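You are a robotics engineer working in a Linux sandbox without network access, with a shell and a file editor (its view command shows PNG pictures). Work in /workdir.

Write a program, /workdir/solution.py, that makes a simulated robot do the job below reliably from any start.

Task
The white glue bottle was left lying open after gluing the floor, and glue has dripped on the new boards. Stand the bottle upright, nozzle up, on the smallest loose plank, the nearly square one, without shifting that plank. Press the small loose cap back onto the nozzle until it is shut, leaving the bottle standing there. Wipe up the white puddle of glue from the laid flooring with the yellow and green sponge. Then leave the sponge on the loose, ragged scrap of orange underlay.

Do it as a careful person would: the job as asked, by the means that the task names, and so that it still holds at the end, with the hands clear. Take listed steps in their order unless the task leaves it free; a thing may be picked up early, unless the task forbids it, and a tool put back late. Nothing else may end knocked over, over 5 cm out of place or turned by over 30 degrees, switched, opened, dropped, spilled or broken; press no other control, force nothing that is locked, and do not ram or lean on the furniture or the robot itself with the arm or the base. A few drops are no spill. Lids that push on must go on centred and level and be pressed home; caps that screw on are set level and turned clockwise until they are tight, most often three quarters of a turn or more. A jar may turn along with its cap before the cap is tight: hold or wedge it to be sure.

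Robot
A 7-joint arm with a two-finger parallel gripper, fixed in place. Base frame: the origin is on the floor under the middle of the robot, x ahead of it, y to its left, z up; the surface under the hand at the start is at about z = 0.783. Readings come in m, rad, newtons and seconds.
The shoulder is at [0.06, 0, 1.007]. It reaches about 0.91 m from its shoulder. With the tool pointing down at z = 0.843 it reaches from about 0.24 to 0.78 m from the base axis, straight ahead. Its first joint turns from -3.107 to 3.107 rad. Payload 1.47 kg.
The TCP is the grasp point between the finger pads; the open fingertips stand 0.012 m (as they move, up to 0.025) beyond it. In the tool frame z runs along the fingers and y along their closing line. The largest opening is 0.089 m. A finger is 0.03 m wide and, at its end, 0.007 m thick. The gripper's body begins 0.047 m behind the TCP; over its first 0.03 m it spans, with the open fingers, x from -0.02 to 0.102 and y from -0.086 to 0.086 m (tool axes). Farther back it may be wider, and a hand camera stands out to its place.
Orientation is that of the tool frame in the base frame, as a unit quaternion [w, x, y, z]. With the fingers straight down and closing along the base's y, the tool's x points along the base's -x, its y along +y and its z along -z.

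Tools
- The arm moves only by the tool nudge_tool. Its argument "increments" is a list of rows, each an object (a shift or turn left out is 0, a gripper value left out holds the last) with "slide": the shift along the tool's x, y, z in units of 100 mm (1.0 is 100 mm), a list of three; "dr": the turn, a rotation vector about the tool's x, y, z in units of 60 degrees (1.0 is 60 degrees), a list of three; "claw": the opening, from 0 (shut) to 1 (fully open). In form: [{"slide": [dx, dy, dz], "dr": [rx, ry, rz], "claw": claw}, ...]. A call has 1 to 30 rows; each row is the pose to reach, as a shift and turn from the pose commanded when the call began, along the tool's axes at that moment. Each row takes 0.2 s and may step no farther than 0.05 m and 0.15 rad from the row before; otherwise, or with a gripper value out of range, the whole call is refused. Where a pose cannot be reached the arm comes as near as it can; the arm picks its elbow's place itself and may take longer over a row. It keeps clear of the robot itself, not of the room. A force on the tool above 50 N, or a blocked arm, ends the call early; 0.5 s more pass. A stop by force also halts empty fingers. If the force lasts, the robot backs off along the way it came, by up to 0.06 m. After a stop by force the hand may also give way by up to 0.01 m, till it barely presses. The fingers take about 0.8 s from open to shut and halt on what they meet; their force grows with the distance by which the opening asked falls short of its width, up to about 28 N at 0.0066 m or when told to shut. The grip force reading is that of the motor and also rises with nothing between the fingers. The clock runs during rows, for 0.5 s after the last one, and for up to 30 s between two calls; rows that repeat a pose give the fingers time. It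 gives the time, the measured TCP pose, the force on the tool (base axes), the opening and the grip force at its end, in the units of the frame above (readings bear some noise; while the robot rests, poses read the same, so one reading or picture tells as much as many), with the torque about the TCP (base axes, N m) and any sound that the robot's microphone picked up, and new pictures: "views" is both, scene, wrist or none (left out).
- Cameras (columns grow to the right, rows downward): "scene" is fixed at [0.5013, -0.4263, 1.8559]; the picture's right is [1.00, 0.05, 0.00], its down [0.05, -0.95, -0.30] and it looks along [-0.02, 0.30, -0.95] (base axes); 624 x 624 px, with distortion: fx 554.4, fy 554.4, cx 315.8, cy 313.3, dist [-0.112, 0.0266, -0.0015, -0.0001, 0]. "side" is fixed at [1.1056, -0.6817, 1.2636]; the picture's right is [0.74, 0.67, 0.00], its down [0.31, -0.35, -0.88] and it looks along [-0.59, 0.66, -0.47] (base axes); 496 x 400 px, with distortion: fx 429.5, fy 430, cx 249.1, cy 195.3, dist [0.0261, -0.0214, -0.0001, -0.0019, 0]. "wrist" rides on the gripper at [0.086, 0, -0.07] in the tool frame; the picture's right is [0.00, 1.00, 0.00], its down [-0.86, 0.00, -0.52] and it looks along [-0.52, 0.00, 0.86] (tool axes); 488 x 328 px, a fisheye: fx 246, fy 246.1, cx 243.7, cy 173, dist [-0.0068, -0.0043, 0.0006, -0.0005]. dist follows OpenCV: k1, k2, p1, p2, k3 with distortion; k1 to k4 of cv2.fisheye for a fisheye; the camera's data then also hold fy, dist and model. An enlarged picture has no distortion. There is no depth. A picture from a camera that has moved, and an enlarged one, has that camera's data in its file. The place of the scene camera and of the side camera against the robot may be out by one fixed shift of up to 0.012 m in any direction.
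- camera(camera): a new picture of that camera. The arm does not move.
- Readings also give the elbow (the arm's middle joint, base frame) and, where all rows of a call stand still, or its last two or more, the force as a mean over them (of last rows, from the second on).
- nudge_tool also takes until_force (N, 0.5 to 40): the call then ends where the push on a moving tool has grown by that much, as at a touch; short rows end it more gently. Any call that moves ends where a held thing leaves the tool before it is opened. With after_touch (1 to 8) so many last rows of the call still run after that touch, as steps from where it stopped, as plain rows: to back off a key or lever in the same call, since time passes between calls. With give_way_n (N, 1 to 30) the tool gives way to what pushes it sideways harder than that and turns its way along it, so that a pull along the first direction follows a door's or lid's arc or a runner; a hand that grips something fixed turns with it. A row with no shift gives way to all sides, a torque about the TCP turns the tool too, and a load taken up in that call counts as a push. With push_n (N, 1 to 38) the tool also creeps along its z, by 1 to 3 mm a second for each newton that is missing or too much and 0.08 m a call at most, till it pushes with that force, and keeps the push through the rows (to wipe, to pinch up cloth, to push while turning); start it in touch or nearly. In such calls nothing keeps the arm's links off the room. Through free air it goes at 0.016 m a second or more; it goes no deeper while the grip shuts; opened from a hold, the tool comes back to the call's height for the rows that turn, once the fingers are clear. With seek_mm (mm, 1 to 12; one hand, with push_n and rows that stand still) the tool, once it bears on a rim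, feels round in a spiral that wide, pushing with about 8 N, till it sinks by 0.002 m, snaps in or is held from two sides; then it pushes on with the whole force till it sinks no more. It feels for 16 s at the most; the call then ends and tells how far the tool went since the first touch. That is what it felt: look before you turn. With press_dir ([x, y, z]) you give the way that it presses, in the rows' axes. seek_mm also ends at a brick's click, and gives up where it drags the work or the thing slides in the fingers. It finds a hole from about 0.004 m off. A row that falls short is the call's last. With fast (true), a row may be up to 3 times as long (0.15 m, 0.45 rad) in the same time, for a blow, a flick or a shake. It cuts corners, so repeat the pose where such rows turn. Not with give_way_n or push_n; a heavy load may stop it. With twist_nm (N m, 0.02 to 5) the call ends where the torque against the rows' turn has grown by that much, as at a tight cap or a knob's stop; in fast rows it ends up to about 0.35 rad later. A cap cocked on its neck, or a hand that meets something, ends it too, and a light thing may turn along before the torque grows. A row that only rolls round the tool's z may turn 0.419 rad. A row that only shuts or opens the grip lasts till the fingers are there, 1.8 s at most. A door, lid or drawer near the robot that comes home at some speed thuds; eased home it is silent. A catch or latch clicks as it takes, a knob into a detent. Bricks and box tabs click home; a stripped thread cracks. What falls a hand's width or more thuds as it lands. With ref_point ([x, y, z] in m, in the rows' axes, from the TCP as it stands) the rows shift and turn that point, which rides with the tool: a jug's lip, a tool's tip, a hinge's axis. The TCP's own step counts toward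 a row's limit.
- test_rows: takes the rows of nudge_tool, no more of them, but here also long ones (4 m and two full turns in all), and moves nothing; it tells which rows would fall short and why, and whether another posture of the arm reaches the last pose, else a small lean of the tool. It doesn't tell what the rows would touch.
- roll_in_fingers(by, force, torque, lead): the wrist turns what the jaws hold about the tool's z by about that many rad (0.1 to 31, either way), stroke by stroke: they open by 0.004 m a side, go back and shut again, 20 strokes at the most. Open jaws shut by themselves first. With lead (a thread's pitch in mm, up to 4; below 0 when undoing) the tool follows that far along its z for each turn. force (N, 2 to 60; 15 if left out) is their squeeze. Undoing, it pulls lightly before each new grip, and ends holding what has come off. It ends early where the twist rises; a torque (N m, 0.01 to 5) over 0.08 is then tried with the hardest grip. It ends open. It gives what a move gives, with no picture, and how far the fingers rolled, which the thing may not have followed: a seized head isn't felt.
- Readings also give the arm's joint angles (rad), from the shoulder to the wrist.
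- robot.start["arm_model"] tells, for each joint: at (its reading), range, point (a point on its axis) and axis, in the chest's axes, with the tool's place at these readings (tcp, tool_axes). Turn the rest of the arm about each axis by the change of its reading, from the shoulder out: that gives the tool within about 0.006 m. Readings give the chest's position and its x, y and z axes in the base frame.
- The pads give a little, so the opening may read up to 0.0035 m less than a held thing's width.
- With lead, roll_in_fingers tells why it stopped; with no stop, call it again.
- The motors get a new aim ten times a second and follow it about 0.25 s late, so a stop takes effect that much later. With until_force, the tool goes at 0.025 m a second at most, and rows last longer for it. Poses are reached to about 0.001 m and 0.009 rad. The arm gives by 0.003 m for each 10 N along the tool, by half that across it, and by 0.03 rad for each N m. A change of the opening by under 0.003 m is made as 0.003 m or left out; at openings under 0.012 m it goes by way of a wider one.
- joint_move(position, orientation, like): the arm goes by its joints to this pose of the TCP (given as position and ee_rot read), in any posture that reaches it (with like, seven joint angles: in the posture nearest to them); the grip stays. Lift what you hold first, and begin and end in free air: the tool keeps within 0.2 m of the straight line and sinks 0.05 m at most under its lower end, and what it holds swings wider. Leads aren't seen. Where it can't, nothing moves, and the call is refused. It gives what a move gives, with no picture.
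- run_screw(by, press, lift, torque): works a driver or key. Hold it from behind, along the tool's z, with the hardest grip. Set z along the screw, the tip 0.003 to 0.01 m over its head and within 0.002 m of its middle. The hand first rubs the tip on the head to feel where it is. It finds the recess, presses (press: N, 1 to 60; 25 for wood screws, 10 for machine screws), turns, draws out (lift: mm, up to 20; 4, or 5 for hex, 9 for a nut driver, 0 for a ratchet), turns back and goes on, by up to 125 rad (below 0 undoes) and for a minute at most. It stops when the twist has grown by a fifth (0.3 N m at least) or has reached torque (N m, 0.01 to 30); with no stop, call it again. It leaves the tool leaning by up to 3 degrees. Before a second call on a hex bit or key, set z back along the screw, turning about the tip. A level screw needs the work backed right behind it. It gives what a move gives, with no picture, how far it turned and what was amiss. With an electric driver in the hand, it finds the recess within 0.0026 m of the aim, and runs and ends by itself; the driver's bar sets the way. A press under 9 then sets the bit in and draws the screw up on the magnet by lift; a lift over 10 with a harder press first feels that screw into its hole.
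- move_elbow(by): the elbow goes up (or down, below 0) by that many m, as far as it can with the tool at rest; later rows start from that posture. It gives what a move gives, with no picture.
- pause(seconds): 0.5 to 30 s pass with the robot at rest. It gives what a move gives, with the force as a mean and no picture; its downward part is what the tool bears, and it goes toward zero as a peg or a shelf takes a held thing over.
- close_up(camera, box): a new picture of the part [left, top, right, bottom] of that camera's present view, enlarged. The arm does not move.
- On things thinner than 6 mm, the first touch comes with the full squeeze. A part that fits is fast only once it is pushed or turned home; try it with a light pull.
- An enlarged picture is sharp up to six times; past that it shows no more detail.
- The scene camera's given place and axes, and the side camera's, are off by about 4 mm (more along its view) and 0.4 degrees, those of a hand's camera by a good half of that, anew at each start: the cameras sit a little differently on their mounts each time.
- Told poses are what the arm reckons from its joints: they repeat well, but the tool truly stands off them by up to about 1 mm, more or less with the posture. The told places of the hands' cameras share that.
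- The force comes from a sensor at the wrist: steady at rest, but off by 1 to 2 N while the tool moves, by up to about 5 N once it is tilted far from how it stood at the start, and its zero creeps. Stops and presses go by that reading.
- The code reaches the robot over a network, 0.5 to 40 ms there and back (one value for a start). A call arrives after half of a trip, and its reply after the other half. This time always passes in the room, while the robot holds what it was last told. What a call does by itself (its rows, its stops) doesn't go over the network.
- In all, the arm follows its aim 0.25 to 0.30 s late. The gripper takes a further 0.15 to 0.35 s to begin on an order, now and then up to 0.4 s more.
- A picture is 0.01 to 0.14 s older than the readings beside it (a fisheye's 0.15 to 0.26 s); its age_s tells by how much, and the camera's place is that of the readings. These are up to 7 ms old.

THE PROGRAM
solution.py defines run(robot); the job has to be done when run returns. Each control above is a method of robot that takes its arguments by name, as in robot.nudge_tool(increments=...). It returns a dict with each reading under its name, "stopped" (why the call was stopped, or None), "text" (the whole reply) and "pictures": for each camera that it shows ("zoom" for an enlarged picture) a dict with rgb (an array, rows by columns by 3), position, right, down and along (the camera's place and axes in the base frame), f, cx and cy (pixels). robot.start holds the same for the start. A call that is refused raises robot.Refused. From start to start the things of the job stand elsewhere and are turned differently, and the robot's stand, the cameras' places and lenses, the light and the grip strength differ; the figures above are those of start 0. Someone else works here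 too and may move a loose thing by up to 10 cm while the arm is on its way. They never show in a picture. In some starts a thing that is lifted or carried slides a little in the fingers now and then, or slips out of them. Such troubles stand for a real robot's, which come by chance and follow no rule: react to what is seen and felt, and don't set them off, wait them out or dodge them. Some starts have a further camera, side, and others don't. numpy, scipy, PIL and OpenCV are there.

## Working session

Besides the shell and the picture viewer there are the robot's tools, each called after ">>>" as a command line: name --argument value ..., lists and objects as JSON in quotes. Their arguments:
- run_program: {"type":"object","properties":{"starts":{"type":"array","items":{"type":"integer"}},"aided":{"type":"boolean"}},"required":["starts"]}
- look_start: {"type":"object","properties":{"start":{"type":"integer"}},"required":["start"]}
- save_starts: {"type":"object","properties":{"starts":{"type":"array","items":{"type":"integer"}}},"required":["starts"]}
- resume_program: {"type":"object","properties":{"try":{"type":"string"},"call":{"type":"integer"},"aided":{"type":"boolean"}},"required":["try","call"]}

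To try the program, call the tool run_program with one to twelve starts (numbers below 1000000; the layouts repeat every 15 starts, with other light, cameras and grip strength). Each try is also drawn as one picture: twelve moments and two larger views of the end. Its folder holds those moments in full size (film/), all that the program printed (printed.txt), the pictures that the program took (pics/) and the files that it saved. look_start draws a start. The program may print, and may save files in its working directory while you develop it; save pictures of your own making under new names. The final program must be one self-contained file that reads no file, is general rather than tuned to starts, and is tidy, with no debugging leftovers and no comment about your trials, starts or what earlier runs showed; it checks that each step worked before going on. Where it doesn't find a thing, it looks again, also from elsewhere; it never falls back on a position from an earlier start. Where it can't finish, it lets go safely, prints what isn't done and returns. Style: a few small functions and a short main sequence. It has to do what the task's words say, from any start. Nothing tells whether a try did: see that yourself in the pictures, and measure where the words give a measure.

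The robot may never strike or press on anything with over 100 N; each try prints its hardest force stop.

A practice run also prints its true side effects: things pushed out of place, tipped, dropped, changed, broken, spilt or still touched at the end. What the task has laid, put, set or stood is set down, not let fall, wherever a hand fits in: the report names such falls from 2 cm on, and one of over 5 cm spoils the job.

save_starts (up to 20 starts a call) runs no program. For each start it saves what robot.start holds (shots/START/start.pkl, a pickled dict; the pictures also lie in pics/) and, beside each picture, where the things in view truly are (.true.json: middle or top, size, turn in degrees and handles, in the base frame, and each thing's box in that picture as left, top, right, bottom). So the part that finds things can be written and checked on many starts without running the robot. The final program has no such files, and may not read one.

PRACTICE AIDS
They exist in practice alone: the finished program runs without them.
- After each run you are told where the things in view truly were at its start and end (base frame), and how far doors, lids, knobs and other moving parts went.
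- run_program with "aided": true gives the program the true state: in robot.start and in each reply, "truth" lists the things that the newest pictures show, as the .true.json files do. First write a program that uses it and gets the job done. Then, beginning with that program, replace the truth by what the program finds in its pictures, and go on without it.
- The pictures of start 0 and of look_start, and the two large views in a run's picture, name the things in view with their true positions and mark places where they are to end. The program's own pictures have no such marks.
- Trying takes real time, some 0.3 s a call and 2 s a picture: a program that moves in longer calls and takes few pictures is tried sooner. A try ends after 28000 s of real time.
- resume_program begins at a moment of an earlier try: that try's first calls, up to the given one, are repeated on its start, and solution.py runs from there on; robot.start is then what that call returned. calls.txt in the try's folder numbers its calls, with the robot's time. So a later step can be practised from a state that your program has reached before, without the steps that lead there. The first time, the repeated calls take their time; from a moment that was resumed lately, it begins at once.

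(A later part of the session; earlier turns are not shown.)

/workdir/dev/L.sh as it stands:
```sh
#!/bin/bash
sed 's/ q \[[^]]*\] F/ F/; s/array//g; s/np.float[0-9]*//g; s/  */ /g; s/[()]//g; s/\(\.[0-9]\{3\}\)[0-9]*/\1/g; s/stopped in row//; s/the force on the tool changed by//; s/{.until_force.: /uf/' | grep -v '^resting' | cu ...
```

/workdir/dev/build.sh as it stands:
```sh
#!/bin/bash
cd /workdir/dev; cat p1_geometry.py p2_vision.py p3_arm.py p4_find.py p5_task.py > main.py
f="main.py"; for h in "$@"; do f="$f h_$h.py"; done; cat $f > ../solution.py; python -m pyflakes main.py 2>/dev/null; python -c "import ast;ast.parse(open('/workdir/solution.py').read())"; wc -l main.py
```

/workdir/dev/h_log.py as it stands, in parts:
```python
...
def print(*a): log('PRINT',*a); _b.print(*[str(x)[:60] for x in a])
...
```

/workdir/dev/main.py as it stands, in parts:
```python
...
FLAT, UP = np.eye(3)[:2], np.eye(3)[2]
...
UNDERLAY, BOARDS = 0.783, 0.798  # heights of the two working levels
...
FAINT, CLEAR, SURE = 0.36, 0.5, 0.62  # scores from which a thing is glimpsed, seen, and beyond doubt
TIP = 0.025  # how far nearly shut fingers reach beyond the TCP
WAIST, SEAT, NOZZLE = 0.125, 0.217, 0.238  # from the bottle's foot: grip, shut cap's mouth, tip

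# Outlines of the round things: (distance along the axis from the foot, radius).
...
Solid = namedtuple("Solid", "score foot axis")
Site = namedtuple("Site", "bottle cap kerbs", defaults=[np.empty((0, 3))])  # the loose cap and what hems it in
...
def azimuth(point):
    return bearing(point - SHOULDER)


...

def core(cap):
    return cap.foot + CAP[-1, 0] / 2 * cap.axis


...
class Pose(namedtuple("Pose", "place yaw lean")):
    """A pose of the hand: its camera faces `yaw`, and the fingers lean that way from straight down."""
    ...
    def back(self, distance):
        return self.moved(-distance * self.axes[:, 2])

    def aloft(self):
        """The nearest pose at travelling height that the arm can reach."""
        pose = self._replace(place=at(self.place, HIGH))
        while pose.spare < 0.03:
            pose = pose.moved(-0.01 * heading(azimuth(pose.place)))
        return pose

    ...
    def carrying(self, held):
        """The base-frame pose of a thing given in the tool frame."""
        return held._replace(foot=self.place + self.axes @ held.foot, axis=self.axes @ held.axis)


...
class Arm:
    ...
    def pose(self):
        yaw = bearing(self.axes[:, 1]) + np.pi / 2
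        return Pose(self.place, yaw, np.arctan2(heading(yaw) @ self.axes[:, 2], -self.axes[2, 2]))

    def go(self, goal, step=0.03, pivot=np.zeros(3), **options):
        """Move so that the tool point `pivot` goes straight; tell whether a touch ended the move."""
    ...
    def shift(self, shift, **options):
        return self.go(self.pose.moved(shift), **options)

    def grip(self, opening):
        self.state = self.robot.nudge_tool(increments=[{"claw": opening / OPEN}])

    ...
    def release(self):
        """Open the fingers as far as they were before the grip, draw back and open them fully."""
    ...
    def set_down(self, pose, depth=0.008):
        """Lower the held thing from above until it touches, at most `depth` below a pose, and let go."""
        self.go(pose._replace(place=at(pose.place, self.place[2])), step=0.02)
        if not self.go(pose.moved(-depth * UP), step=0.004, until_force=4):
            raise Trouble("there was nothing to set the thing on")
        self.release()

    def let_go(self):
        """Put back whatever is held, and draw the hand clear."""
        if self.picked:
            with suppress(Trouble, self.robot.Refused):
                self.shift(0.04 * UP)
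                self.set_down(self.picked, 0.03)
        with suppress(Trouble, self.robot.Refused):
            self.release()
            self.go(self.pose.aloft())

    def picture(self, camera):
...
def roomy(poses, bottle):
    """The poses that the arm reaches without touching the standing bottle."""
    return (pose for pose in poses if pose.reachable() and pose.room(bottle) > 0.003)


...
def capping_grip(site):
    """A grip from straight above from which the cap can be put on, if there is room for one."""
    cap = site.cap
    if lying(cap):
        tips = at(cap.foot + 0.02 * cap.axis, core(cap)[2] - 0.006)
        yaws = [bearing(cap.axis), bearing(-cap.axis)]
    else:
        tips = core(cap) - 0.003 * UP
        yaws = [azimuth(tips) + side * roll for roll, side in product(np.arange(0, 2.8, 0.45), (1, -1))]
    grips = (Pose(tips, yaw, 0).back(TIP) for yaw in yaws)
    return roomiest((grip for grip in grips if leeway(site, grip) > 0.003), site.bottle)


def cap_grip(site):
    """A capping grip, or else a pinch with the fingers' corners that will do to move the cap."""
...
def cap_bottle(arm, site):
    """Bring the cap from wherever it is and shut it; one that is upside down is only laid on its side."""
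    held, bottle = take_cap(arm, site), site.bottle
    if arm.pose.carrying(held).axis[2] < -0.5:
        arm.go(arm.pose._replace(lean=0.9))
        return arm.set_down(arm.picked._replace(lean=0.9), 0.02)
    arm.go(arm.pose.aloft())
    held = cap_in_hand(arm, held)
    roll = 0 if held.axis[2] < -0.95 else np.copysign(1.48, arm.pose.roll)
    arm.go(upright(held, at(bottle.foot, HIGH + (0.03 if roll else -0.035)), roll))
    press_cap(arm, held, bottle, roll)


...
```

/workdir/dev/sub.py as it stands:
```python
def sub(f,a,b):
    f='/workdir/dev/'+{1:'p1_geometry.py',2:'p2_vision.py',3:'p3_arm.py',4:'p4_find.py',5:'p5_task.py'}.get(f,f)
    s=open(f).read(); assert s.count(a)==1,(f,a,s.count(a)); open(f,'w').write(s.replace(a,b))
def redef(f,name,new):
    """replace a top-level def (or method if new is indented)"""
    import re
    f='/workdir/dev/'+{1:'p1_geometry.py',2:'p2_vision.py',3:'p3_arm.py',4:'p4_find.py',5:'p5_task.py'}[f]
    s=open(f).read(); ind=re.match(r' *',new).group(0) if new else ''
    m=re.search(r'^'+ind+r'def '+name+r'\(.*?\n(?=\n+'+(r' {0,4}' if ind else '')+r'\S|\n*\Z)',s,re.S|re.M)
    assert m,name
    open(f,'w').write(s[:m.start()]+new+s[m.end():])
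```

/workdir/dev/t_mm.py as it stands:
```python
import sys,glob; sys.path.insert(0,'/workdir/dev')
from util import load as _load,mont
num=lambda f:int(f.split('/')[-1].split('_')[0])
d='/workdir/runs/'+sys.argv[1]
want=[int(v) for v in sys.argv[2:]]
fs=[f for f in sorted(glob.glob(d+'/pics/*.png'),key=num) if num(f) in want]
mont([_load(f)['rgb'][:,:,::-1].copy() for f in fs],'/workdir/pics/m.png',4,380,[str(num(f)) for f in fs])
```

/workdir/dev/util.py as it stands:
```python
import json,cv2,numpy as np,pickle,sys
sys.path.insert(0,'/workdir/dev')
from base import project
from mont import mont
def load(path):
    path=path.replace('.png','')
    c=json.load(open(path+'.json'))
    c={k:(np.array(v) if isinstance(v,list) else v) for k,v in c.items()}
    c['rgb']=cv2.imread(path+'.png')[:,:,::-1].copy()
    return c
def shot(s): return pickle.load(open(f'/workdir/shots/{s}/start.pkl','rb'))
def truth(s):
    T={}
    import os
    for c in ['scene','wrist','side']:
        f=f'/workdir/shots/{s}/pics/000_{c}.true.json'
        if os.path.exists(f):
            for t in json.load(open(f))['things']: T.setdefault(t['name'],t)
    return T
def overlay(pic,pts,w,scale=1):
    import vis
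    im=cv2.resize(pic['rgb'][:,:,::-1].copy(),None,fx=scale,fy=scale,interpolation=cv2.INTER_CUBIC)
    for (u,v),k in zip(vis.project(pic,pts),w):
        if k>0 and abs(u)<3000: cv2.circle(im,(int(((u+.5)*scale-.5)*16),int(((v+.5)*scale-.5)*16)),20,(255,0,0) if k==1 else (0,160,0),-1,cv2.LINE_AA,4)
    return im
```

```bash
cd /workdir/runs/044_start4041; ls; grep -v '^resting' log.txt | sed 's/array//g; s/np.float[0-9]*//g; s/  */ /g' | cut -c1-230 | tail -62
```

```text
calls.txt
film
film.png
log.txt
pics
printed.txt
solution.py
 67 joint 913.6 [0.3897, 0.2261, 1.1299] q [0.6, -0.2, 0.0, 1.8, 0.0, 1.6, 0.0] F [0.2, 0.4, 0.4] 0.0888 0.1 
 68 nudge 914.6 [0.3901, 0.2258, 1.1298] q [0.6, -0.4, 0.0, 2.0, 0.0, 1.4, -0.0] F [0.0, 0.7, 0.5] 0.0888 0.1 
cap_in [505s] (0.49, ([ 0.3471, -0.1452, 0.825 ]), ([ 0., 0., -1.])) err [4.1 4.8 0.5] tilt 180
 80 nudge 933.3 [0.39, 0.2257, 1.13] q [0.6, -0.4, 0.0, 2.0, 0.0, 1.4, -0.0] F [0.2, 0.6, 0.2] 0.0888 0.0 
 81 nudge 934.3 [0.3909, 0.2254, 1.1308] q [0.6, -0.2, 0.0, 1.8, 0.0, 1.6, -0.0] F [-0.2, 0.4, 0.7] 0.0888 0.0 
 82 joint 936.1 [0.4282, -0.1564, 1.1303] q [-0.4, -0.2, -0.0, 1.8, -0.0, 1.6, 0.0] F [0.5, 0.9, -0.2] 0.0888 0.0 
 83 nudge 937.1 [0.4291, -0.1549, 1.129] q [-0.4, -0.4, -0.0, 2.0, -0.0, 1.4, 0.0] F [0.3, 0.3, 0.1] 0.0888 0.0 
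cap_in [511s] (0.78, ([ 0.3452, -0.1491, 0.825 ]), ([ 0., 0., -1.])) err [2.2 0.9 0.5] tilt 180
cap_grip [511s] Pose(place=([ 0.3452, -0.1491, 0.8335]), yaw=(-0.48162374227508287), lean=0) 
 86 nudge 939.6 [0.4286, -0.1551, 1.1306] q [-0.4, -0.4, -0.0, 2.0, -0.0, 1.4, -0.0] F [0.3, 0.8, 0.1] 0.0888 0.1 
 87 nudge 940.6 [0.4285, -0.1551, 1.1309] q [-0.4, -0.2, -0.0, 1.8, -0.0, 1.6, -0.0] F [0.2, 0.2, -0.2] 0.0888 0.1 
 88 joint 941.6 [0.3452, -0.1488, 1.1299] q [-0.5, -0.5, -0.0, 2.0, -0.0, 1.6, 0.0] F [0.3, 0.4, 0.2] 0.0888 0.0 
 89 nudge 942.4 [0.3455, -0.1495, 1.1302] q [-0.5, -0.5, -0.0, 2.0, -0.0, 1.6, 0.0] F [0.4, 0.5, 0.1] 0.0888 0.1 
 90 nudge 944.7 [0.3448, -0.1481, 0.9036] q [-0.4, -0.4, -0.0, 2.6, -0.0, 0.9, 0.0] F [0.2, 0.6, 0.0] 0.0888 0.0 
cap_in [517s] (0.76, ([ 0.3423, -0.1488, 0.825 ]), ([ 0., 0., -1.])) err [-0.7 1.2 0.5] tilt 180
cap_grip [517s] Pose(place=([ 0.3423, -0.1488, 0.8335]), yaw=(-0.48509697485702324), lean=0) 
 93 nudge 947.9 [0.3428, -0.1494, 0.8731] q [-0.4, -0.4, -0.0, 2.7, -0.0, 0.8, 0.0] F [0.3, 0.3, 0.6] 0.0888 0.1 
 94 nudge 949.5 [0.3428, -0.1495, 0.8733] q [-0.4, -0.4, -0.0, 2.7, -0.0, 0.8, 0.0] F [0.2, 0.6, 0.0] 0.0268 0.1 
 95 nudge 951.6 [0.342, -0.1482, 0.8338] q [-0.4, -0.3, -0.0, 2.8, -0.0, 0.7, 0.0] F [0.2, 0.6, 0.2] 0.0268 0.0 {'until_force': 5} 
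 96 nudge 953.2 [0.342, -0.1483, 0.8338] q [-0.4, -0.3, -0.0, 2.8, -0.0, 0.7, 0.0] F [0.4, 0.4, 0.1] 0.0156 23.4 
 97 nudge 954.6 [0.3421, -0.1484, 0.8639] q [-0.4, -0.4, -0.0, 2.7, -0.0, 0.8, 0.0] F [0.1, 0.4, -0.2] 0.0156 24.2 
 98 nudge 958.2 [0.3425, -0.149, 0.8632] q [0.1, -0.8, -1.1, 3.1, -2.5, 0.4, 1.8] F [0.1, 0.3, -0.5] 0.0156 23.6 
 99 nudge 959.0 [0.3421, -0.1478, 0.8633] q [0.0, -0.8, -1.1, 3.1, -2.5, 0.4, 1.8] F [0.3, 0.9, -0.1] 0.0156 24.2 
 100 nudge 962.0 [0.3418, -0.1482, 0.8253] q [0.3, -0.8, -1.3, 3.1, -2.8, 0.5, 2.0] F [0.5, 0.7, 0.5] 0.0156 24.6 {'until_force': 4} stopped in row 12: the force on the tool changed b 
 101 nudge 963.2 [0.3417, -0.1482, 0.8253] q [0.3, -0.8, -1.3, 3.1, -2.8, 0.5, 2.0] F [0.5, 0.6, 0.0] 0.0264 0.0 
 102 nudge 964.0 [0.3335, -0.1443, 0.8321] q [0.2, -0.8, -1.3, 3.1, -2.8, 0.5, 1.9] F [0.5, 0.6, -0.2] 0.0264 0.0 {'out of reach, approached as far as the arm can': "row 1 (row 1: the arm would meet the robot's body; short by 0.01
PRINT Looking again: a pose was out of reach
 103 nudge 964.7 [0.3337, -0.1443, 0.8323] q [0.2, -0.8, -1.3, 3.1, -2.8, 0.5, 1.9] F [0.6, 0.6, -0.1] 0.0264 0.1 
 104 nudge 965.5 [0.3336, -0.1444, 0.8323] q [0.2, -0.8, -1.3, 3.1, -2.8, 0.5, 1.9] F [0.5, 0.8, -0.3] 0.0264 0.0 {'out of reach, approached as far as the arm can': "row 1 (row 1: the arm would meet the robot's body; short by 0.02
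 105 nudge 967.6 [0.334, -0.1446, 0.9181] q [-0.5, -0.8, -0.3, 3.0, -2.7, -0.1, 2.4] F [0.2, 0.8, -0.2] 0.0264 0.1 {'out of reach, approached as far as the arm can': "row 3 (row 3: the arm would meet the robot's body; short by 0.0
PRINT Looking again: a pose was out of reach
 106 nudge 968.4 [0.334, -0.1446, 0.9182] q [-0.5, -0.8, -0.3, 3.0, -2.7, -0.1, 2.4] F [0.4, 0.8, -0.3] 0.0264 0.0 
 107 nudge 969.1 [0.334, -0.1446, 0.9182] q [-0.5, -0.8, -0.3, 3.0, -2.7, -0.1, 2.4] F [0.4, 1.1, 0.0] 0.0264 0.1 {'out of reach, approached as far as the arm can': "row 1 (row 1: the arm would meet the robot's body; short by 0.02
 108 nudge 969.9 [0.3342, -0.1446, 0.9193] q [-0.5, -0.8, -0.3, 3.0, -2.7, -0.1, 2.4] F [0.5, 0.8, -0.5] 0.0264 0.0 {'out of reach, approached as far as the arm can': "row 1 (row 1: the arm would meet the robot's body; short by 0.
PRINT Looking again: a pose was out of reach
 109 nudge 970.7 [0.3341, -0.1445, 0.9192] q [-0.5, -0.8, -0.3, 3.0, -2.7, -0.1, 2.4] F [0.5, 0.6, -0.3] 0.0264 0.2 
 110 nudge 971.5 [0.3341, -0.1445, 0.9192] q [-0.5, -0.8, -0.3, 3.0, -2.7, -0.1, 2.4] F [0.5, 0.6, -0.3] 0.0264 0.0 {'out of reach, approached as far as the arm can': "row 1 (row 1: the arm would meet the robot's body; short by 0.
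 111 nudge 972.3 [0.3341, -0.1445, 0.9192] q [-0.5, -0.8, -0.3, 3.0, -2.7, -0.1, 2.4] F [0.3, 0.9, -0.3] 0.0264 0.1 {'out of reach, approached as far as the arm can': "row 1 (row 1: the arm would meet the robot's body; short by 0.
PRINT Looking again: a pose was out of reach
 112 nudge 973.0 [0.3341, -0.1445, 0.9192] q [-0.5, -0.8, -0.3, 3.0, -2.7, -0.1, 2.4] F [0.4, 0.8, -0.2] 0.0264 0.1 
 113 nudge 973.8 [0.3341, -0.1445, 0.9192] q [-0.5, -0.8, -0.3, 3.0, -2.7, -0.1, 2.4] F [0.5, 0.9, -0.3] 0.0264 0.0 {'out of reach, approached as far as the arm can': "row 1 (row 1: the arm would meet the robot's body; short by 0.
 114 nudge 974.6 [0.3341, -0.1445, 0.9192] q [-0.5, -0.8, -0.3, 3.0, -2.7, -0.1, 2.4] F [0.5, 0.7, -0.3] 0.0264 0.1 {'out of reach, approached as far as the arm can': "row 1 (row 1: the arm would meet the robot's body; short by 0.
PRINT Looking again: a pose was out of reach
 115 nudge 975.4 [0.3341, -0.1445, 0.9192] q [-0.5, -0.8, -0.3, 3.0, -2.7, -0.1, 2.4] F [0.5, 0.6, -0.3] 0.0264 0.1 
 116 nudge 976.1 [0.3341, -0.1445, 0.9192] q [-0.5, -0.8, -0.3, 3.0, -2.7, -0.1, 2.4] F [0.4, 0.6, -0.3] 0.0264 0.1 {'out of reach, approached as far as the arm can': "row 1 (row 1: the arm would meet the robot's body; short by 0.
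 117 nudge 976.9 [0.3341, -0.1445, 0.9192] q [-0.5, -0.8, -0.3, 3.0, -2.7, -0.1, 2.4] F [0.4, 0.8, -0.3] 0.0264 0.1 {'out of reach, approached as far as the arm can': "row 1 (row 1: the arm would meet the robot's body; short by 0.
PRINT Looking again: a pose was out of reach
 118 nudge 977.7 [0.3341, -0.1445, 0.9192] q [-0.5, -0.8, -0.3, 3.0, -2.7, -0.1, 2.4] F [0.5, 0.7, -0.3] 0.0264 0.2 
 119 nudge 978.5 [0.3341, -0.1445, 0.9192] q [-0.5, -0.8, -0.3, 3.0, -2.7, -0.1, 2.4] F [0.6, 0.7, -0.4] 0.0264 0.0 {'out of reach, approached as far as the arm can': "row 1 (row 1: the arm would meet the robot's body; short by 0.
 120 nudge 979.3 [0.3341, -0.1445, 0.9192] q [-0.5, -0.8, -0.3, 3.0, -2.7, -0.1, 2.4] F [0.5, 0.7, -0.2] 0.0264 0.0 {'out of reach, approached as far as the arm can': "row 1 (row 1: the arm would meet the robot's body; short by 0.
PRINT Looking again: a pose was out of reach
 121 nudge 980.0 [0.3341, -0.1445, 0.9192] q [-0.5, -0.8, -0.3, 3.0, -2.7, -0.1, 2.4] F [0.5, 0.7, -0.3] 0.0264 0.1 
 122 nudge 980.8 [0.3341, -0.1445, 0.9192] q [-0.5, -0.8, -0.3, 3.0, -2.7, -0.1, 2.4] F [0.3, 0.5, -0.3] 0.0264 0.1 {'out of reach, approached as far as the arm can': "row 1 (row 1: the arm would meet the robot's body; short by 0.
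 123 nudge 981.6 [0.3341, -0.1445, 0.9192] q [-0.5, -0.8, -0.3, 3.0, -2.7, -0.1, 2.4] F [0.5, 0.6, -0.3] 0.0264 0.1 {'out of reach, approached as far as the arm can': "row 1 (row 1: the arm would meet the robot's body; short by 0.
PRINT Looking again: a pose was out of reach
 124 nudge 982.4 [0.3341, -0.1445, 0.9192] q [-0.5, -0.8, -0.3, 3.0, -2.7, -0.1, 2.4] F [0.4, 0.8, -0.2] 0.0264 0.1 
 125 nudge 983.1 [0.3341, -0.1445, 0.9192] q [-0.5, -0.8, -0.3, 3.0, -2.7, -0.1, 2.4] F [0.5, 0.6, -0.3] 0.0264 0.0 {'out of reach, approached as far as the arm can': "row 1 (row 1: the arm would meet the robot's body; short by 0.
 126 nudge 983.9 [0.3341, -0.1445, 0.9192] q [-0.5, -0.8, -0.3, 3.0, -2.7, -0.1, 2.4] F [0.4, 0.6, -0.4] 0.0264 0.0 {'out of reach, approached as far as the arm can': "row 1 (row 1: the arm would meet the robot's body; short by 0.
PRINT Looking again: a pose was out of reach
 127 nudge 984.7 [0.3341, -0.1445, 0.9192] q [-0.5, -0.8, -0.3, 3.0, -2.7, -0.1, 2.4] F [0.6, 0.6, -0.5] 0.0264 0.0 
 128 nudge 985.5 [0.3341, -0.1445, 0.9192] q [-0.5, -0.8, -0.3, 3.0, -2.7, -0.1, 2.4] F [0.4, 0.7, -0.3] 0.0264 0.2 {'out of reach, approached as far as the arm can': "row 1 (row 1: the arm would meet the robot's body; short by 0.
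PRINT Not done: shutting the cap; wiping up the glue; leaving the sponge on the scrap
```

View /workdir/pics/m.png

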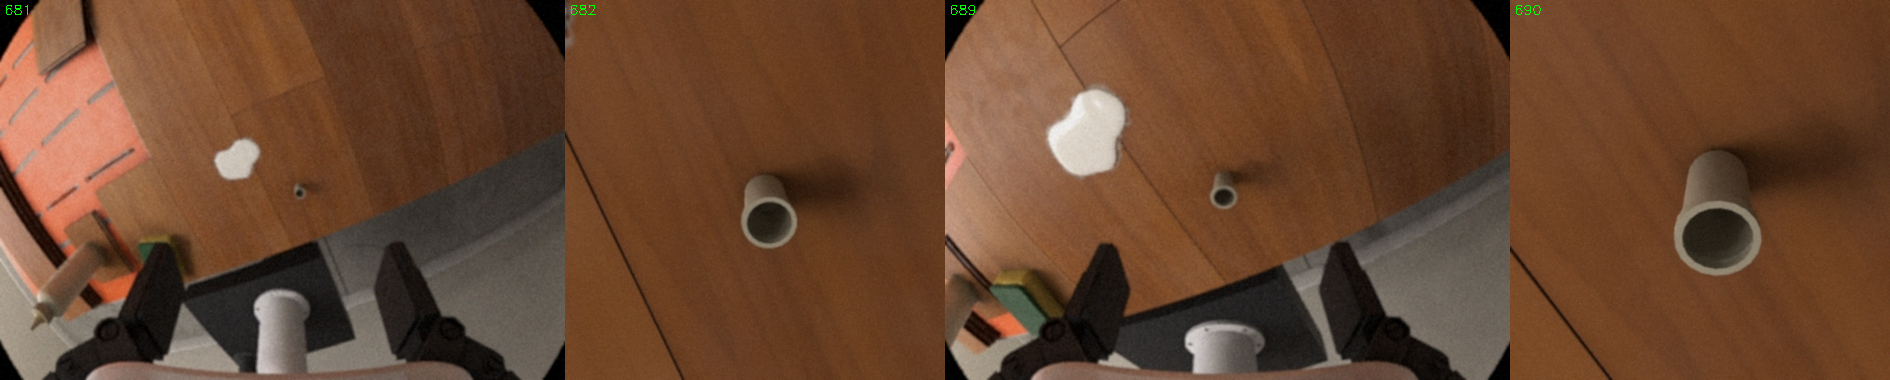

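```bash
cd /workdir/dev; python t_mm.py 043_start4041 148 172 181 216 255 267 279 287 321 329 337 389; cp ../pics/m.png ../pics/m1.png; python t_mm.py 043_start4041 350 371 445 481 494 506 536 556 566 574 582 630;  awk '{printf "%s:%s:%s ", $1,$2,substr($4,1,3)} END {print ""}' ../runs/043_start4041/calls.txt | fold -w 200 | sed -n 7,18p
```

```text
8:nud 100:166.8:cam 101:168.6:nud 102:169.3:nud 103:171.6:joi 104:173.4:nud 105:173.4:cam 106:175.1:nud 107:176.1:nud 108:177.7:joi 109:178.4:nud 110:178.5:cam 111:181.8:clo 112:182.4:clo 113:183.0:cl
o 114:183.6:clo 115:184.3:clo 116:184.9:clo 117:186.3:nud 118:187.1:nud 119:189.4:joi 120:191.2:nud 121:191.2:cam 122:191.5:cam 123:191.6:clo 124:191.8:cam 125:191.8:clo 126:192.8:nud 127:193.8:nud 12
8:196.1:joi 129:196.8:nud 130:196.8:cam 131:196.9:clo 132:199.0:clo 133:200.9:clo 134:202.8:clo 135:204.7:clo 136:206.6:clo 137:208.2:clo 138:210.0:clo 139:211.9:clo 140:214.0:clo 141:217.3:nud 142:21
8.1:nud 143:220.9:joi 144:222.5:nud 145:224.8:nud 146:224.9:cam 147:224.9:clo 148:227.8:nud 149:229.5:nud 150:231.7:nud 151:233.1:nud 152:234.4:nud 153:237.0:nud 154:237.1:cam 155:237.1:clo 156:239.0:
nud 157:240.4:nud 158:242.4:nud 159:243.1:nud 160:243.9:nud 161:244.7:nud 162:246.5:joi 163:247.3:nud 164:247.3:cam 165:248.8:nud 166:249.6:nud 167:251.9:joi 168:253.7:nud 169:253.7:cam 170:255.6:nud 
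171:256.6:nud 172:258.2:joi 173:259.0:nud 174:259.0:cam 175:262.6:clo 176:263.3:clo 177:263.9:clo 178:264.6:clo 179:265.4:clo 180:266.1:clo 181:267.5:nud 182:268.3:nud 183:269.7:joi 184:270.7:nud 185:
270.7:cam 186:271.0:cam 187:271.0:clo 188:271.2:cam 189:271.2:clo 190:272.2:nud 191:273.2:nud 192:274.6:joi 193:275.4:nud 194:275.4:cam 195:275.5:clo 196:277.4:clo 197:279.1:clo 198:281.2:clo 199:282.
9:clo 200:284.8:clo 201:286.2:clo 202:288.0:clo 203:289.8:clo 204:291.5:clo 205:294.1:nud 206:294.9:nud 207:298.7:joi 208:299.4:nud 209:299.5:cam 210:299.6:clo 211:301.4:clo 212:303.2:clo 213:305.3:cl
o 214:307.0:clo 215:308.6:clo 216:310.4:clo 217:312.1:clo 218:313.9:clo 219:315.7:clo 220:318.2:nud 221:319.0:nud 222:322.7:joi 223:323.9:nud 224:323.9:cam 225:324.0:clo 226:325.8:clo 227:327.4:clo 22
8:328.9:clo 229:330.6:clo 230:332.2:clo 231:334.5:nud 232:335.5:nud 233:336.6:joi 234:337.4:nud 235:337.4:cam 236:337.5:clo 237:339.9:nud 238:340.6:nud 239:342.9:joi 240:344.5:nud 241:344.5:cam 242:34
5.5:nud 243:346.2:nud 244:348.4:joi 245:351.8:nud 246:353.6:nud 247:353.6:cam 248:354.5:nud 249:355.3:nud 250:359.5:nud 251:361.6:nud 252:362.9:nud 253:363.7:nud 254:363.7:cam 255:365.8:nud 256:365.9:
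cam 257:367.6:nud 258:374.2:nud 259:380.8:nud 260:382.7:nud 261:384.1:nud 262:385.5:nud 263:386.2:nud 264:387.6:nud 265:388.4:nud 266:391.8:nud 267:394.3:joi 268:395.1:nud 269:395.1:cam 270:396.7:nud 
```

View /workdir/pics/m1.png

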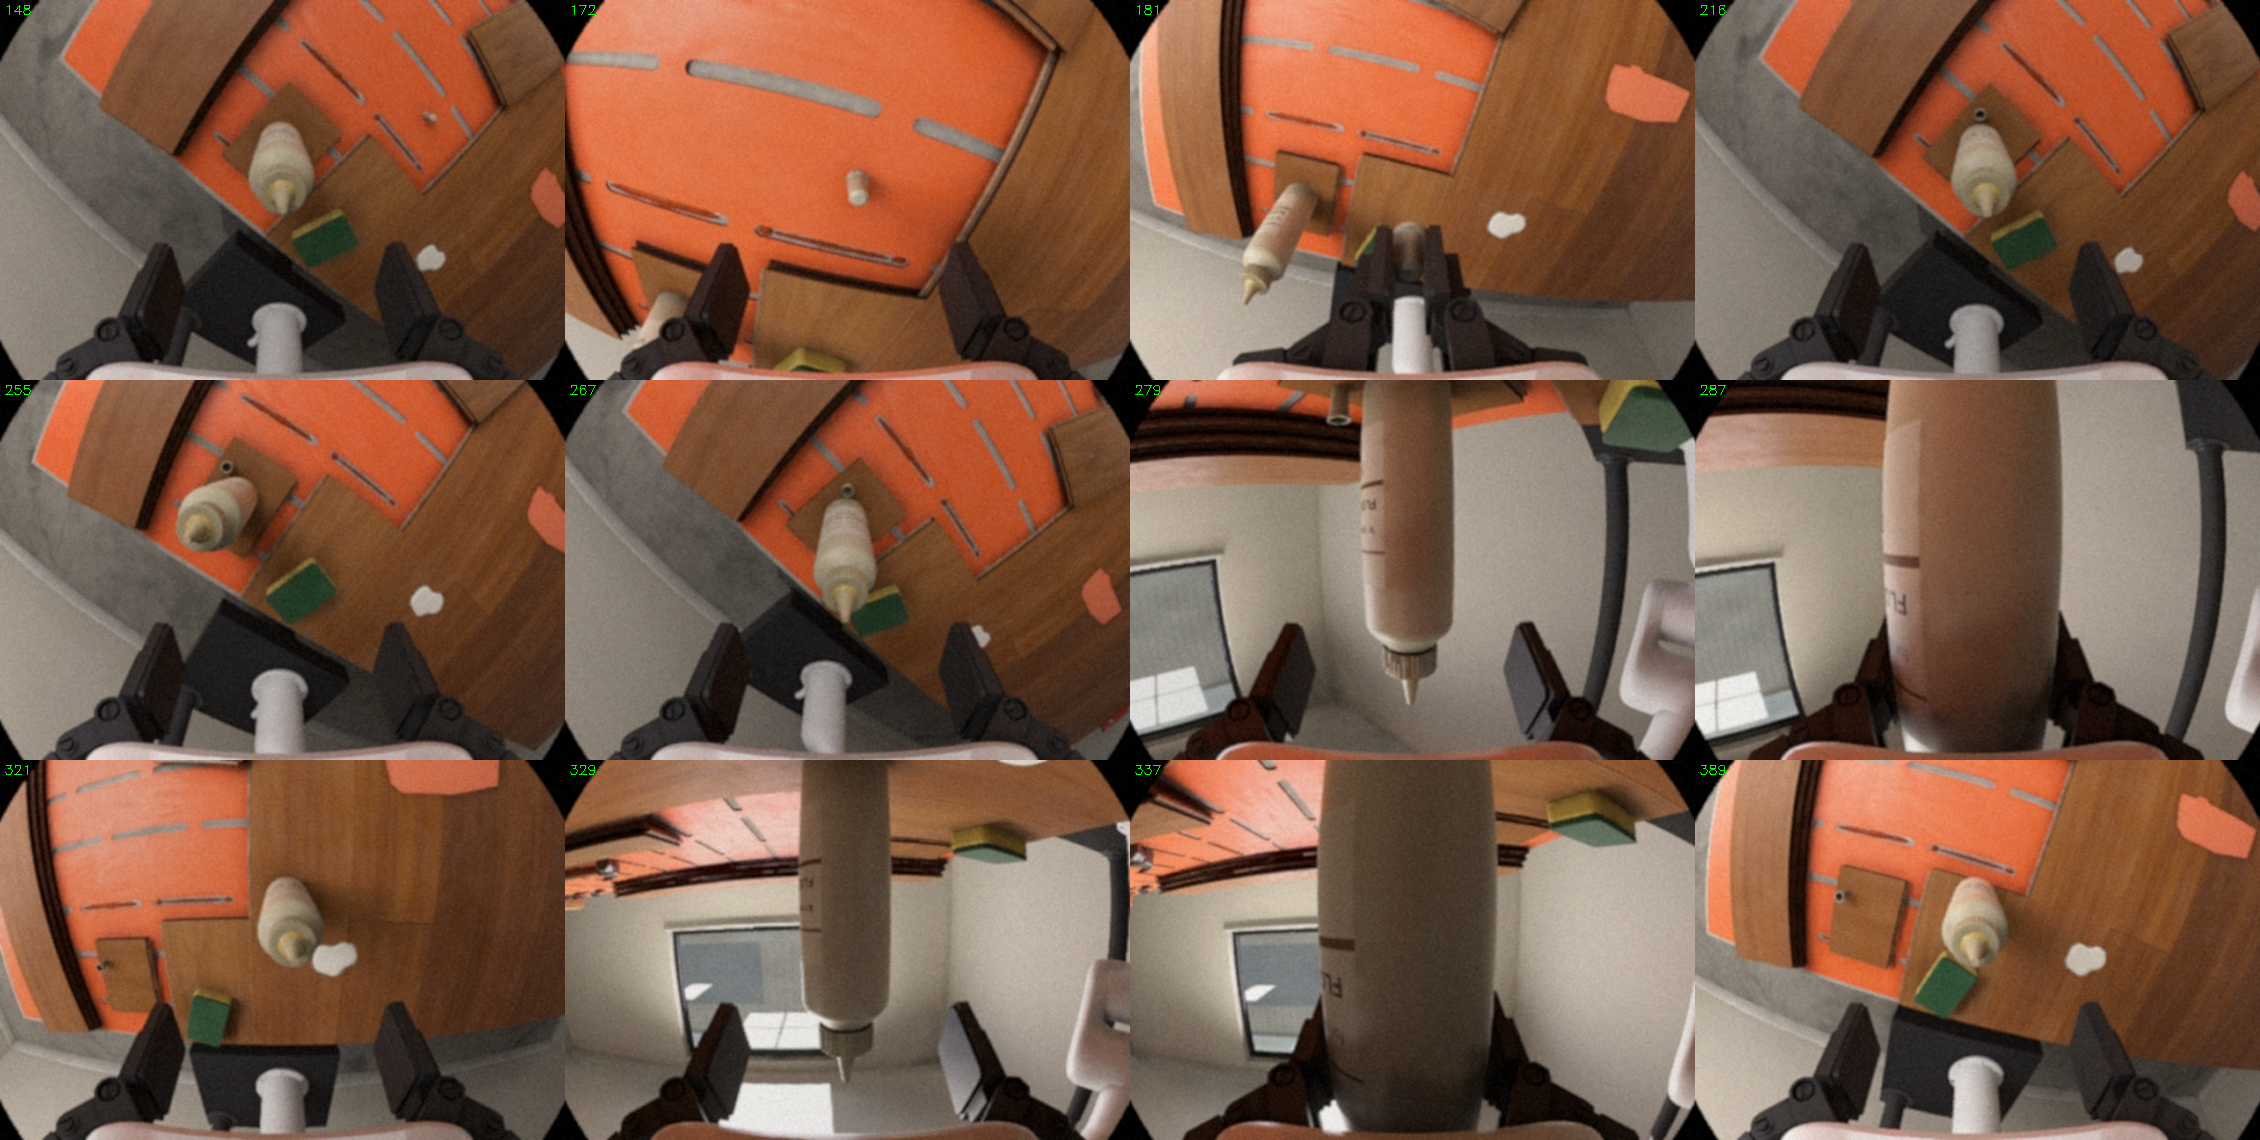

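View /workdir/pics/m.png

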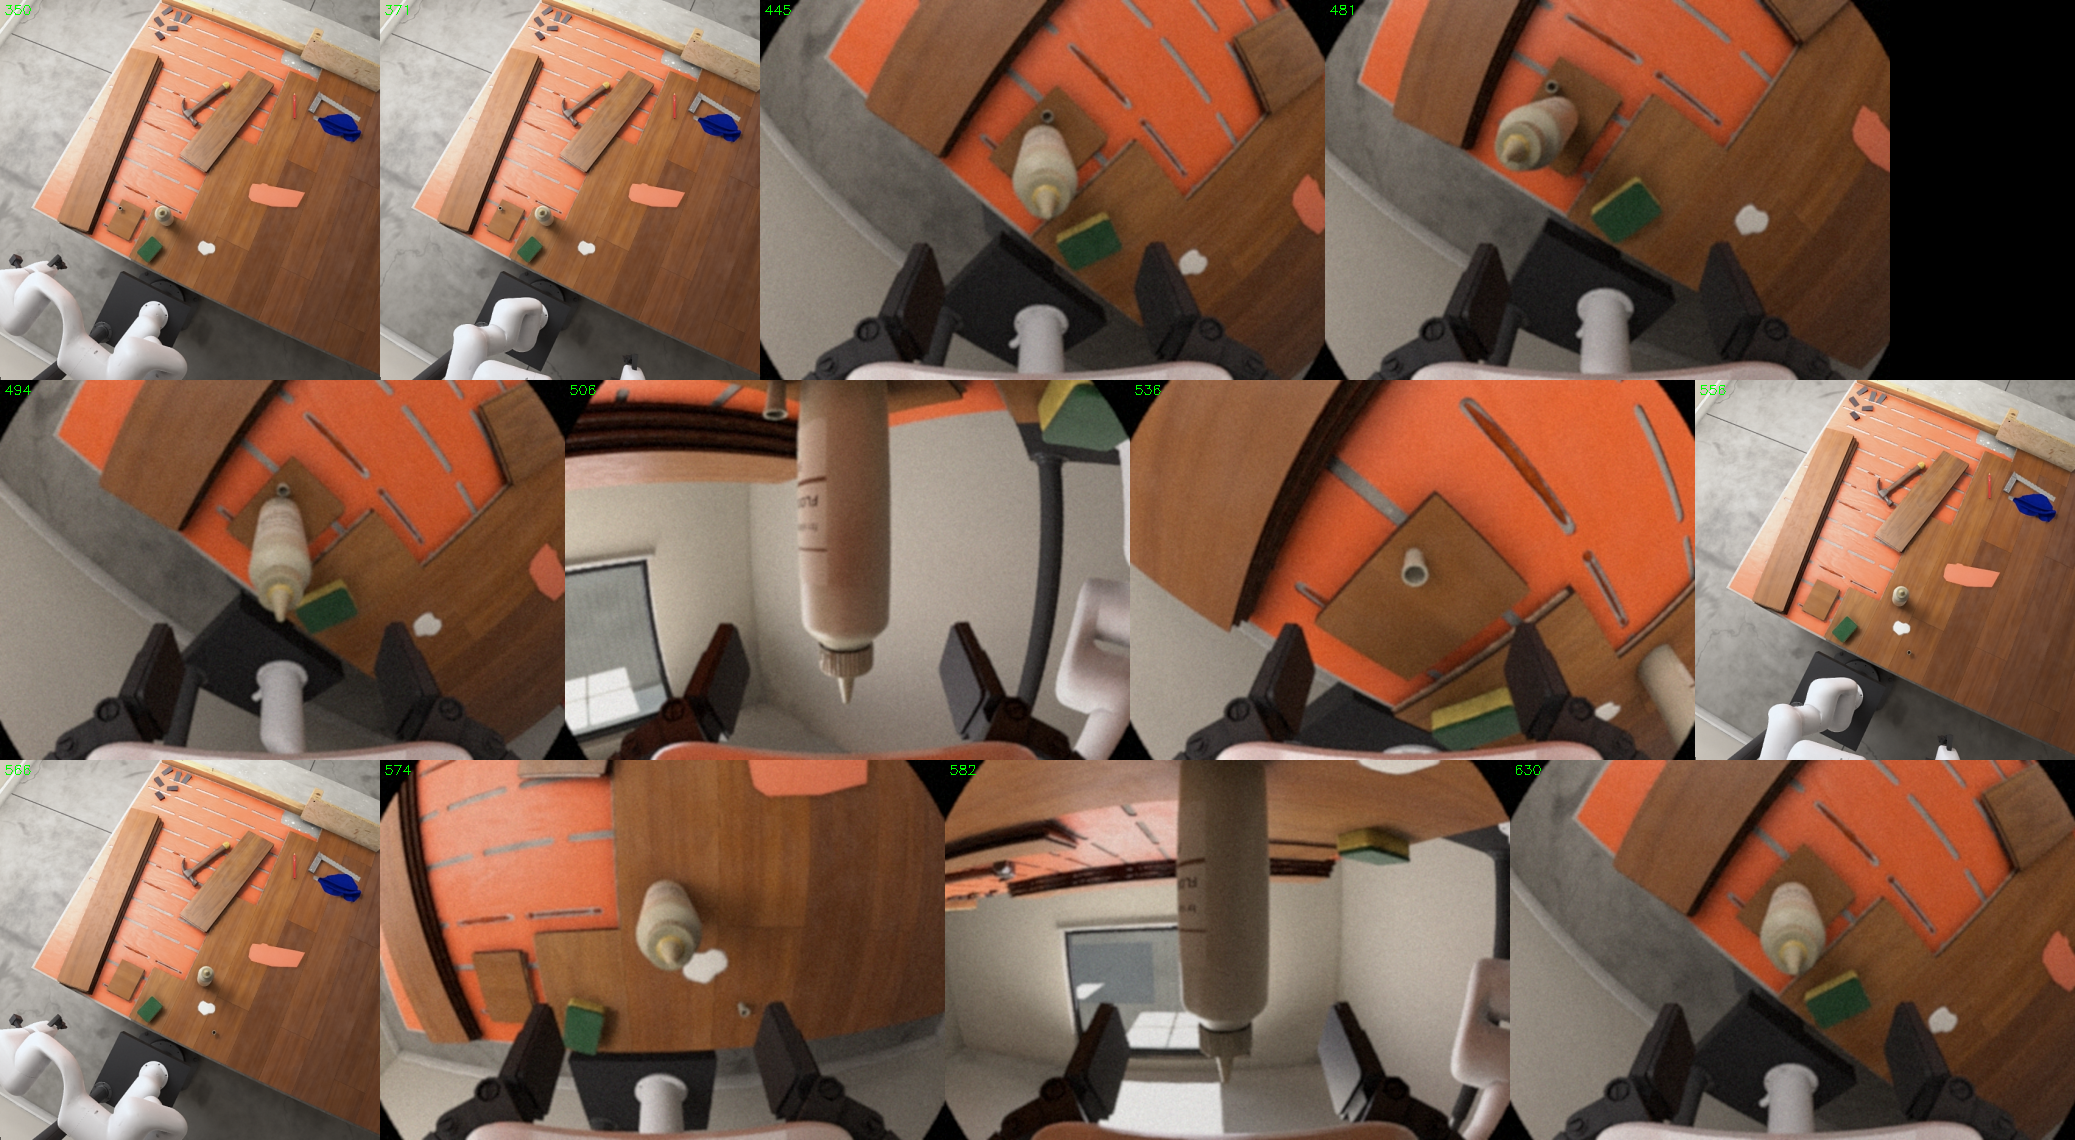

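```bash
cd /workdir/dev; cp main.py keep_043.py; python - <<'E'
from sub import *
sub(1,'''TIP = 0.025  # how far nearly shut fingers reach beyond the TCP
''','''TIP = 0.025  # how far nearly shut fingers reach beyond the TCP
TOPPLE = 0.9  # the lean of the hand that lays an upturned cap on its side
''')
sub(1,'''def core(cap):''','''def upturned(thing):
    return thing.axis[2] < -0.9


def core(cap):''')
sub(3,'''        """Put back whatever is held, and draw the hand clear."""
        if self.picked:
            with suppress(Trouble, self.robot.Refused):
                self.shift(0.04 * UP)
                self.set_down(self.picked, 0.03)
        with suppress(Trouble, self.robot.Refused):
            self.release()
            self.go(self.pose.aloft())
''','''        """Put back whatever is held, and draw the hand clear, straightening it if the arm is cramped."""
        if self.picked:
            with suppress(Trouble, self.robot.Refused):
                self.shift(0.04 * UP)
                self.set_down(self.picked, 0.03)
        for _ in range(2):
            with suppress(Trouble, self.robot.Refused):
                self.release()
                self.go(self.pose.aloft())
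                return
            with suppress(Trouble, self.robot.Refused):
                self.go(self.pose._replace(lean=min(self.pose.lean, 0)))
''')
sub(5,'''        yaws = [azimuth(tips) + side * roll for roll, side in product(np.arange(0, 2.8, 0.45), (1, -1))]
    grips = (Pose(tips, yaw, 0).back(TIP) for yaw in yaws)
''','''        yaws = [azimuth(tips) + side * roll
                for roll, side in product(np.arange(1.35 if upturned(cap) else 0, 2.8, 0.45), (1, -1))]
    grips = (Pose(tips, yaw, 0).back(TIP) for yaw in yaws)
    if upturned(cap):
        grips = (grip for grip in grips if any(roomy([grip._replace(lean=TOPPLE)], site.bottle)))
''')
sub(5,'''    if arm.pose.carrying(held).axis[2] < -0.5:
        arm.go(arm.pose._replace(lean=0.9))
        return arm.set_down(arm.picked._replace(lean=0.9), 0.02)
''','''    if upturned(site.cap):
        arm.go(arm.pose._replace(lean=TOPPLE))
        return arm.set_down(arm.picked._replace(lean=TOPPLE), 0.02)
''')
E
./build.sh; python - <<'E'
exec(open('/workdir/dev/main.py').read())
# where can an upturned cap be taken and toppled?
b=Solid(1,np.array([.378,.287,BOARDS]),UP)
for y in np.arange(.55,-.6,-.05):
    row=''
    for x in np.arange(.2,.86,.025):
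        s=Site(b,Solid(1,np.array([x,y,BOARDS+.027]),-UP))
        g=capping_grip(s)
        row+=('%d'%round(abs(g.roll)/.45) if g else ('p' if cap_grip(s) else '.'))+' '
    print('%5.2f'%y,row)
E
cat h_drop.py; cat drop.sh
```

```text
1100 main.py
 0.55 3 3 3 3 3 3 3 3 3 3 3 p p p p p p p p p . . . . . . . 
 0.50 3 3 3 3 3 3 3 3 3 3 3 3 3 3 p p p p p p p . . . . . . 
 0.45 3 3 3 3 3 3 3 3 3 3 3 3 3 3 3 3 p p p p p p p . . . . 
 0.40 3 3 3 5 5 3 3 3 4 4 3 3 3 3 3 3 3 p p p p p p p . . . 
 0.35 3 5 6 6 p p p p p p p p 3 3 3 3 3 3 3 p p p p p p . . 
 0.30 3 3 5 p p . . . . . p p 4 3 3 3 3 3 3 3 p p p p p p . 
 0.25 3 3 4 3 p p . . . p p 3 3 3 3 3 3 3 3 3 3 p p p p p . 
 0.20 3 3 3 4 3 3 p p p p 6 3 5 3 3 3 3 3 3 3 3 p p p p p p 
 0.15 3 3 3 3 3 3 3 3 5 6 6 3 3 3 3 3 3 3 3 3 3 3 p p p p p 
 0.10 3 3 3 3 3 3 3 3 3 3 3 3 3 3 3 3 3 3 3 3 3 3 p p p p p 
 0.05 p 3 3 3 3 3 3 3 3 3 3 3 3 3 3 3 3 3 3 3 3 3 p p p p p 
-0.00 p p 3 3 3 3 3 3 3 3 3 3 3 3 3 3 3 3 3 3 3 3 p p p p p 
-0.05 p 3 3 3 3 3 3 3 3 3 3 3 3 3 3 3 3 3 3 3 3 3 p p p p p 
-0.10 3 3 3 3 3 3 3 3 3 3 3 3 3 3 3 3 3 3 3 3 3 3 p p p p p 
-0.15 3 3 3 3 3 3 3 3 3 3 3 3 3 3 3 3 3 3 3 3 3 3 p p p p p 
-0.20 3 3 3 3 3 3 3 3 3 3 3 3 3 3 3 3 3 3 3 3 3 p p p p p p 
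-0.25 3 3 3 3 3 3 3 3 3 3 3 3 3 3 3 3 3 3 3 3 3 p p p p p . 
-0.30 3 3 3 3 3 3 3 3 3 3 3 3 3 3 3 3 3 3 3 3 p p p p p p . 
-0.35 3 3 3 3 3 3 3 3 3 3 3 3 3 3 3 3 3 3 3 p p p p p p . . 
-0.40 3 3 3 3 3 3 3 3 3 3 3 3 3 3 3 3 3 p p p p p p p . . . 
-0.45 3 3 3 3 3 3 3 3 3 3 3 3 3 3 3 3 p p p p p p p . . . . 
-0.50 3 3 3 3 3 3 3 3 3 3 3 3 3 3 p p p p p p p . . . . . . 
-0.55 3 3 3 3 3 3 3 3 3 3 3 p p p p p p p p p . . . . . . . 

# ---- dev hook: drop the held thing once at a random moment of a carry
import os as _os
WHAT='@WHAT@'; SALT=@SALT@; STOP=@STOP@
ROUNDS=10
class Dropper:
    def __init__(s,r):
        s.r=r; s.start=r.start; s.Refused=r.Refused; s.state=r.start; s.rows=0; s.done=False
        rng=np.random.default_rng(int(r.start['pictures']['scene']['rgb'].sum())+SALT)
        s.at={'bottle':rng.uniform(25,49),'cap':rng.uniform(10,27),'sponge':rng.uniform(4,45)}[WHAT]; log('DROP planned at row',s.at)
    def holding(s):
        o,f=s.state['opening'],s.state['grasp_force']
        return f>2.5 and {'bottle':.054<o<.065,'cap':.009<o<.019,'sponge':.04<o<.054}[WHAT]
    def __getattr__(s,n):
        def call(**kw):
            if n=='nudge_tool' and not s.done and s.holding() and 'slide' in kw['increments'][0] and len(kw)==1:
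                rows=kw['increments']
                if s.rows+len(rows)>s.at:
                    k=int(s.at-s.rows)+1; o=s.state['opening']; s.done=True
                    rows=[dict(r) for r in rows[:k+3]]
                    for r in rows[k-1:]: r['claw']=(o+.012)/OPEN
                    s.r.nudge_tool(increments=rows+[rows[-1]]*3)
                    s.state=dict(s.r.pause(seconds=1)); s.state['stopped']='the held thing left the tool'
                    log('DROPPED',WHAT,s.state['position']); _b.print('DROPPED',WHAT); return s.state
                s.rows+=len(rows)
            r=getattr(s.r,n)(**kw)
            if 'opening' in r: s.state=r
            return r
        return call
_co=cap_on
def cap_on(*a):
    if STOP==1: _b.print('STOOD'); raise KeyboardInterrupt
    return _co(*a)
_ts=take_sponge
def take_sponge(*a):
    if STOP==2: _b.print('CAPPED'); raise KeyboardInterrupt
    _ts(*a)
def run(robot):
    import traceback
    try: _run(Dropper(Spy(robot)))
    except (KeyboardInterrupt,SystemExit): pass
    except Exception as e: log(traceback.format_exc()); _b.print('CRASH',repr(e)[:100])
#!/bin/bash
# drop.sh what salt stop
cd /workdir/dev; sed "s/@WHAT@/$1/; s/@SALT@/$2/; s/@STOP@/$3/" h_drop.py > h_tmp.py; ./build.sh log tmp
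```

```bash
cd /workdir/dev; cat h_x.py; ./build.sh log res x
```

```text
ROUNDS=11
def take_sponge(*a):
    _b.print('CAPPED'); raise Trouble('x')
_adv=advance
def advance(arm,job):
    try: _adv(arm,job)
    except Trouble as t:
        if str(t)!='x': raise
        job['done']=4
1100 main.py
```

>>> resume_program --try "043_start4041" --call 563 --aided true

```text
start 4041: the program ran to its end; ended at 1103 s after 218 calls; force stops 0; side effects: sponge was laid on the spill, not wiped over it; picture: runs/045_start4041/film.png
truly, at the start (base frame, m): floor glue bottle middle [0.75, 0.328, 0.813], turned -73.0 degrees; short plank middle [0.378, 0.287, 0.79], turned 0.0 degrees; sponge middle [0.314, 0.132, 0.814]; underlay scrap middle [0.768, -0.265, 0.799], turned -32.0 degrees; nozzle cap middle [0.58, 0.15, 0.796], turned -90.0 degrees
truly, at the end (base frame, m): floor glue bottle middle [0.381, 0.296, 0.917], turned -143.0 degrees; short plank middle [0.378, 0.287, 0.79], turned 0.0 degrees; sponge middle [0.314, 0.132, 0.814]; underlay scrap middle [0.768, -0.265, 0.799], turned -32.0 degrees
CAPPED
The job is done.
real 249s
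```

>>> resume_program --try "043_start4041" --call 681 --aided true

```text
start 4041: the program ran to its end; ended at 1144 s after 136 calls; force stops 0; side effects: sponge was laid on the spill, not wiped over it; picture: runs/046_start4041/film.png
truly, at the start (base frame, m): floor glue bottle middle [0.75, 0.328, 0.813], turned -73.0 degrees; short plank middle [0.378, 0.287, 0.79], turned 0.0 degrees; sponge middle [0.314, 0.132, 0.814]; underlay scrap middle [0.768, -0.265, 0.799], turned -32.0 degrees; nozzle cap middle [0.58, 0.15, 0.796], turned -90.0 degrees
truly, at the end (base frame, m): floor glue bottle middle [0.382, 0.295, 0.917], turned -143.0 degrees; short plank middle [0.378, 0.287, 0.79], turned 0.0 degrees; sponge middle [0.314, 0.132, 0.814]; underlay scrap middle [0.768, -0.265, 0.799], turned -32.0 degrees
Looking again: a pose was out of reach
CAPPED
The job is done.
real 214s
```

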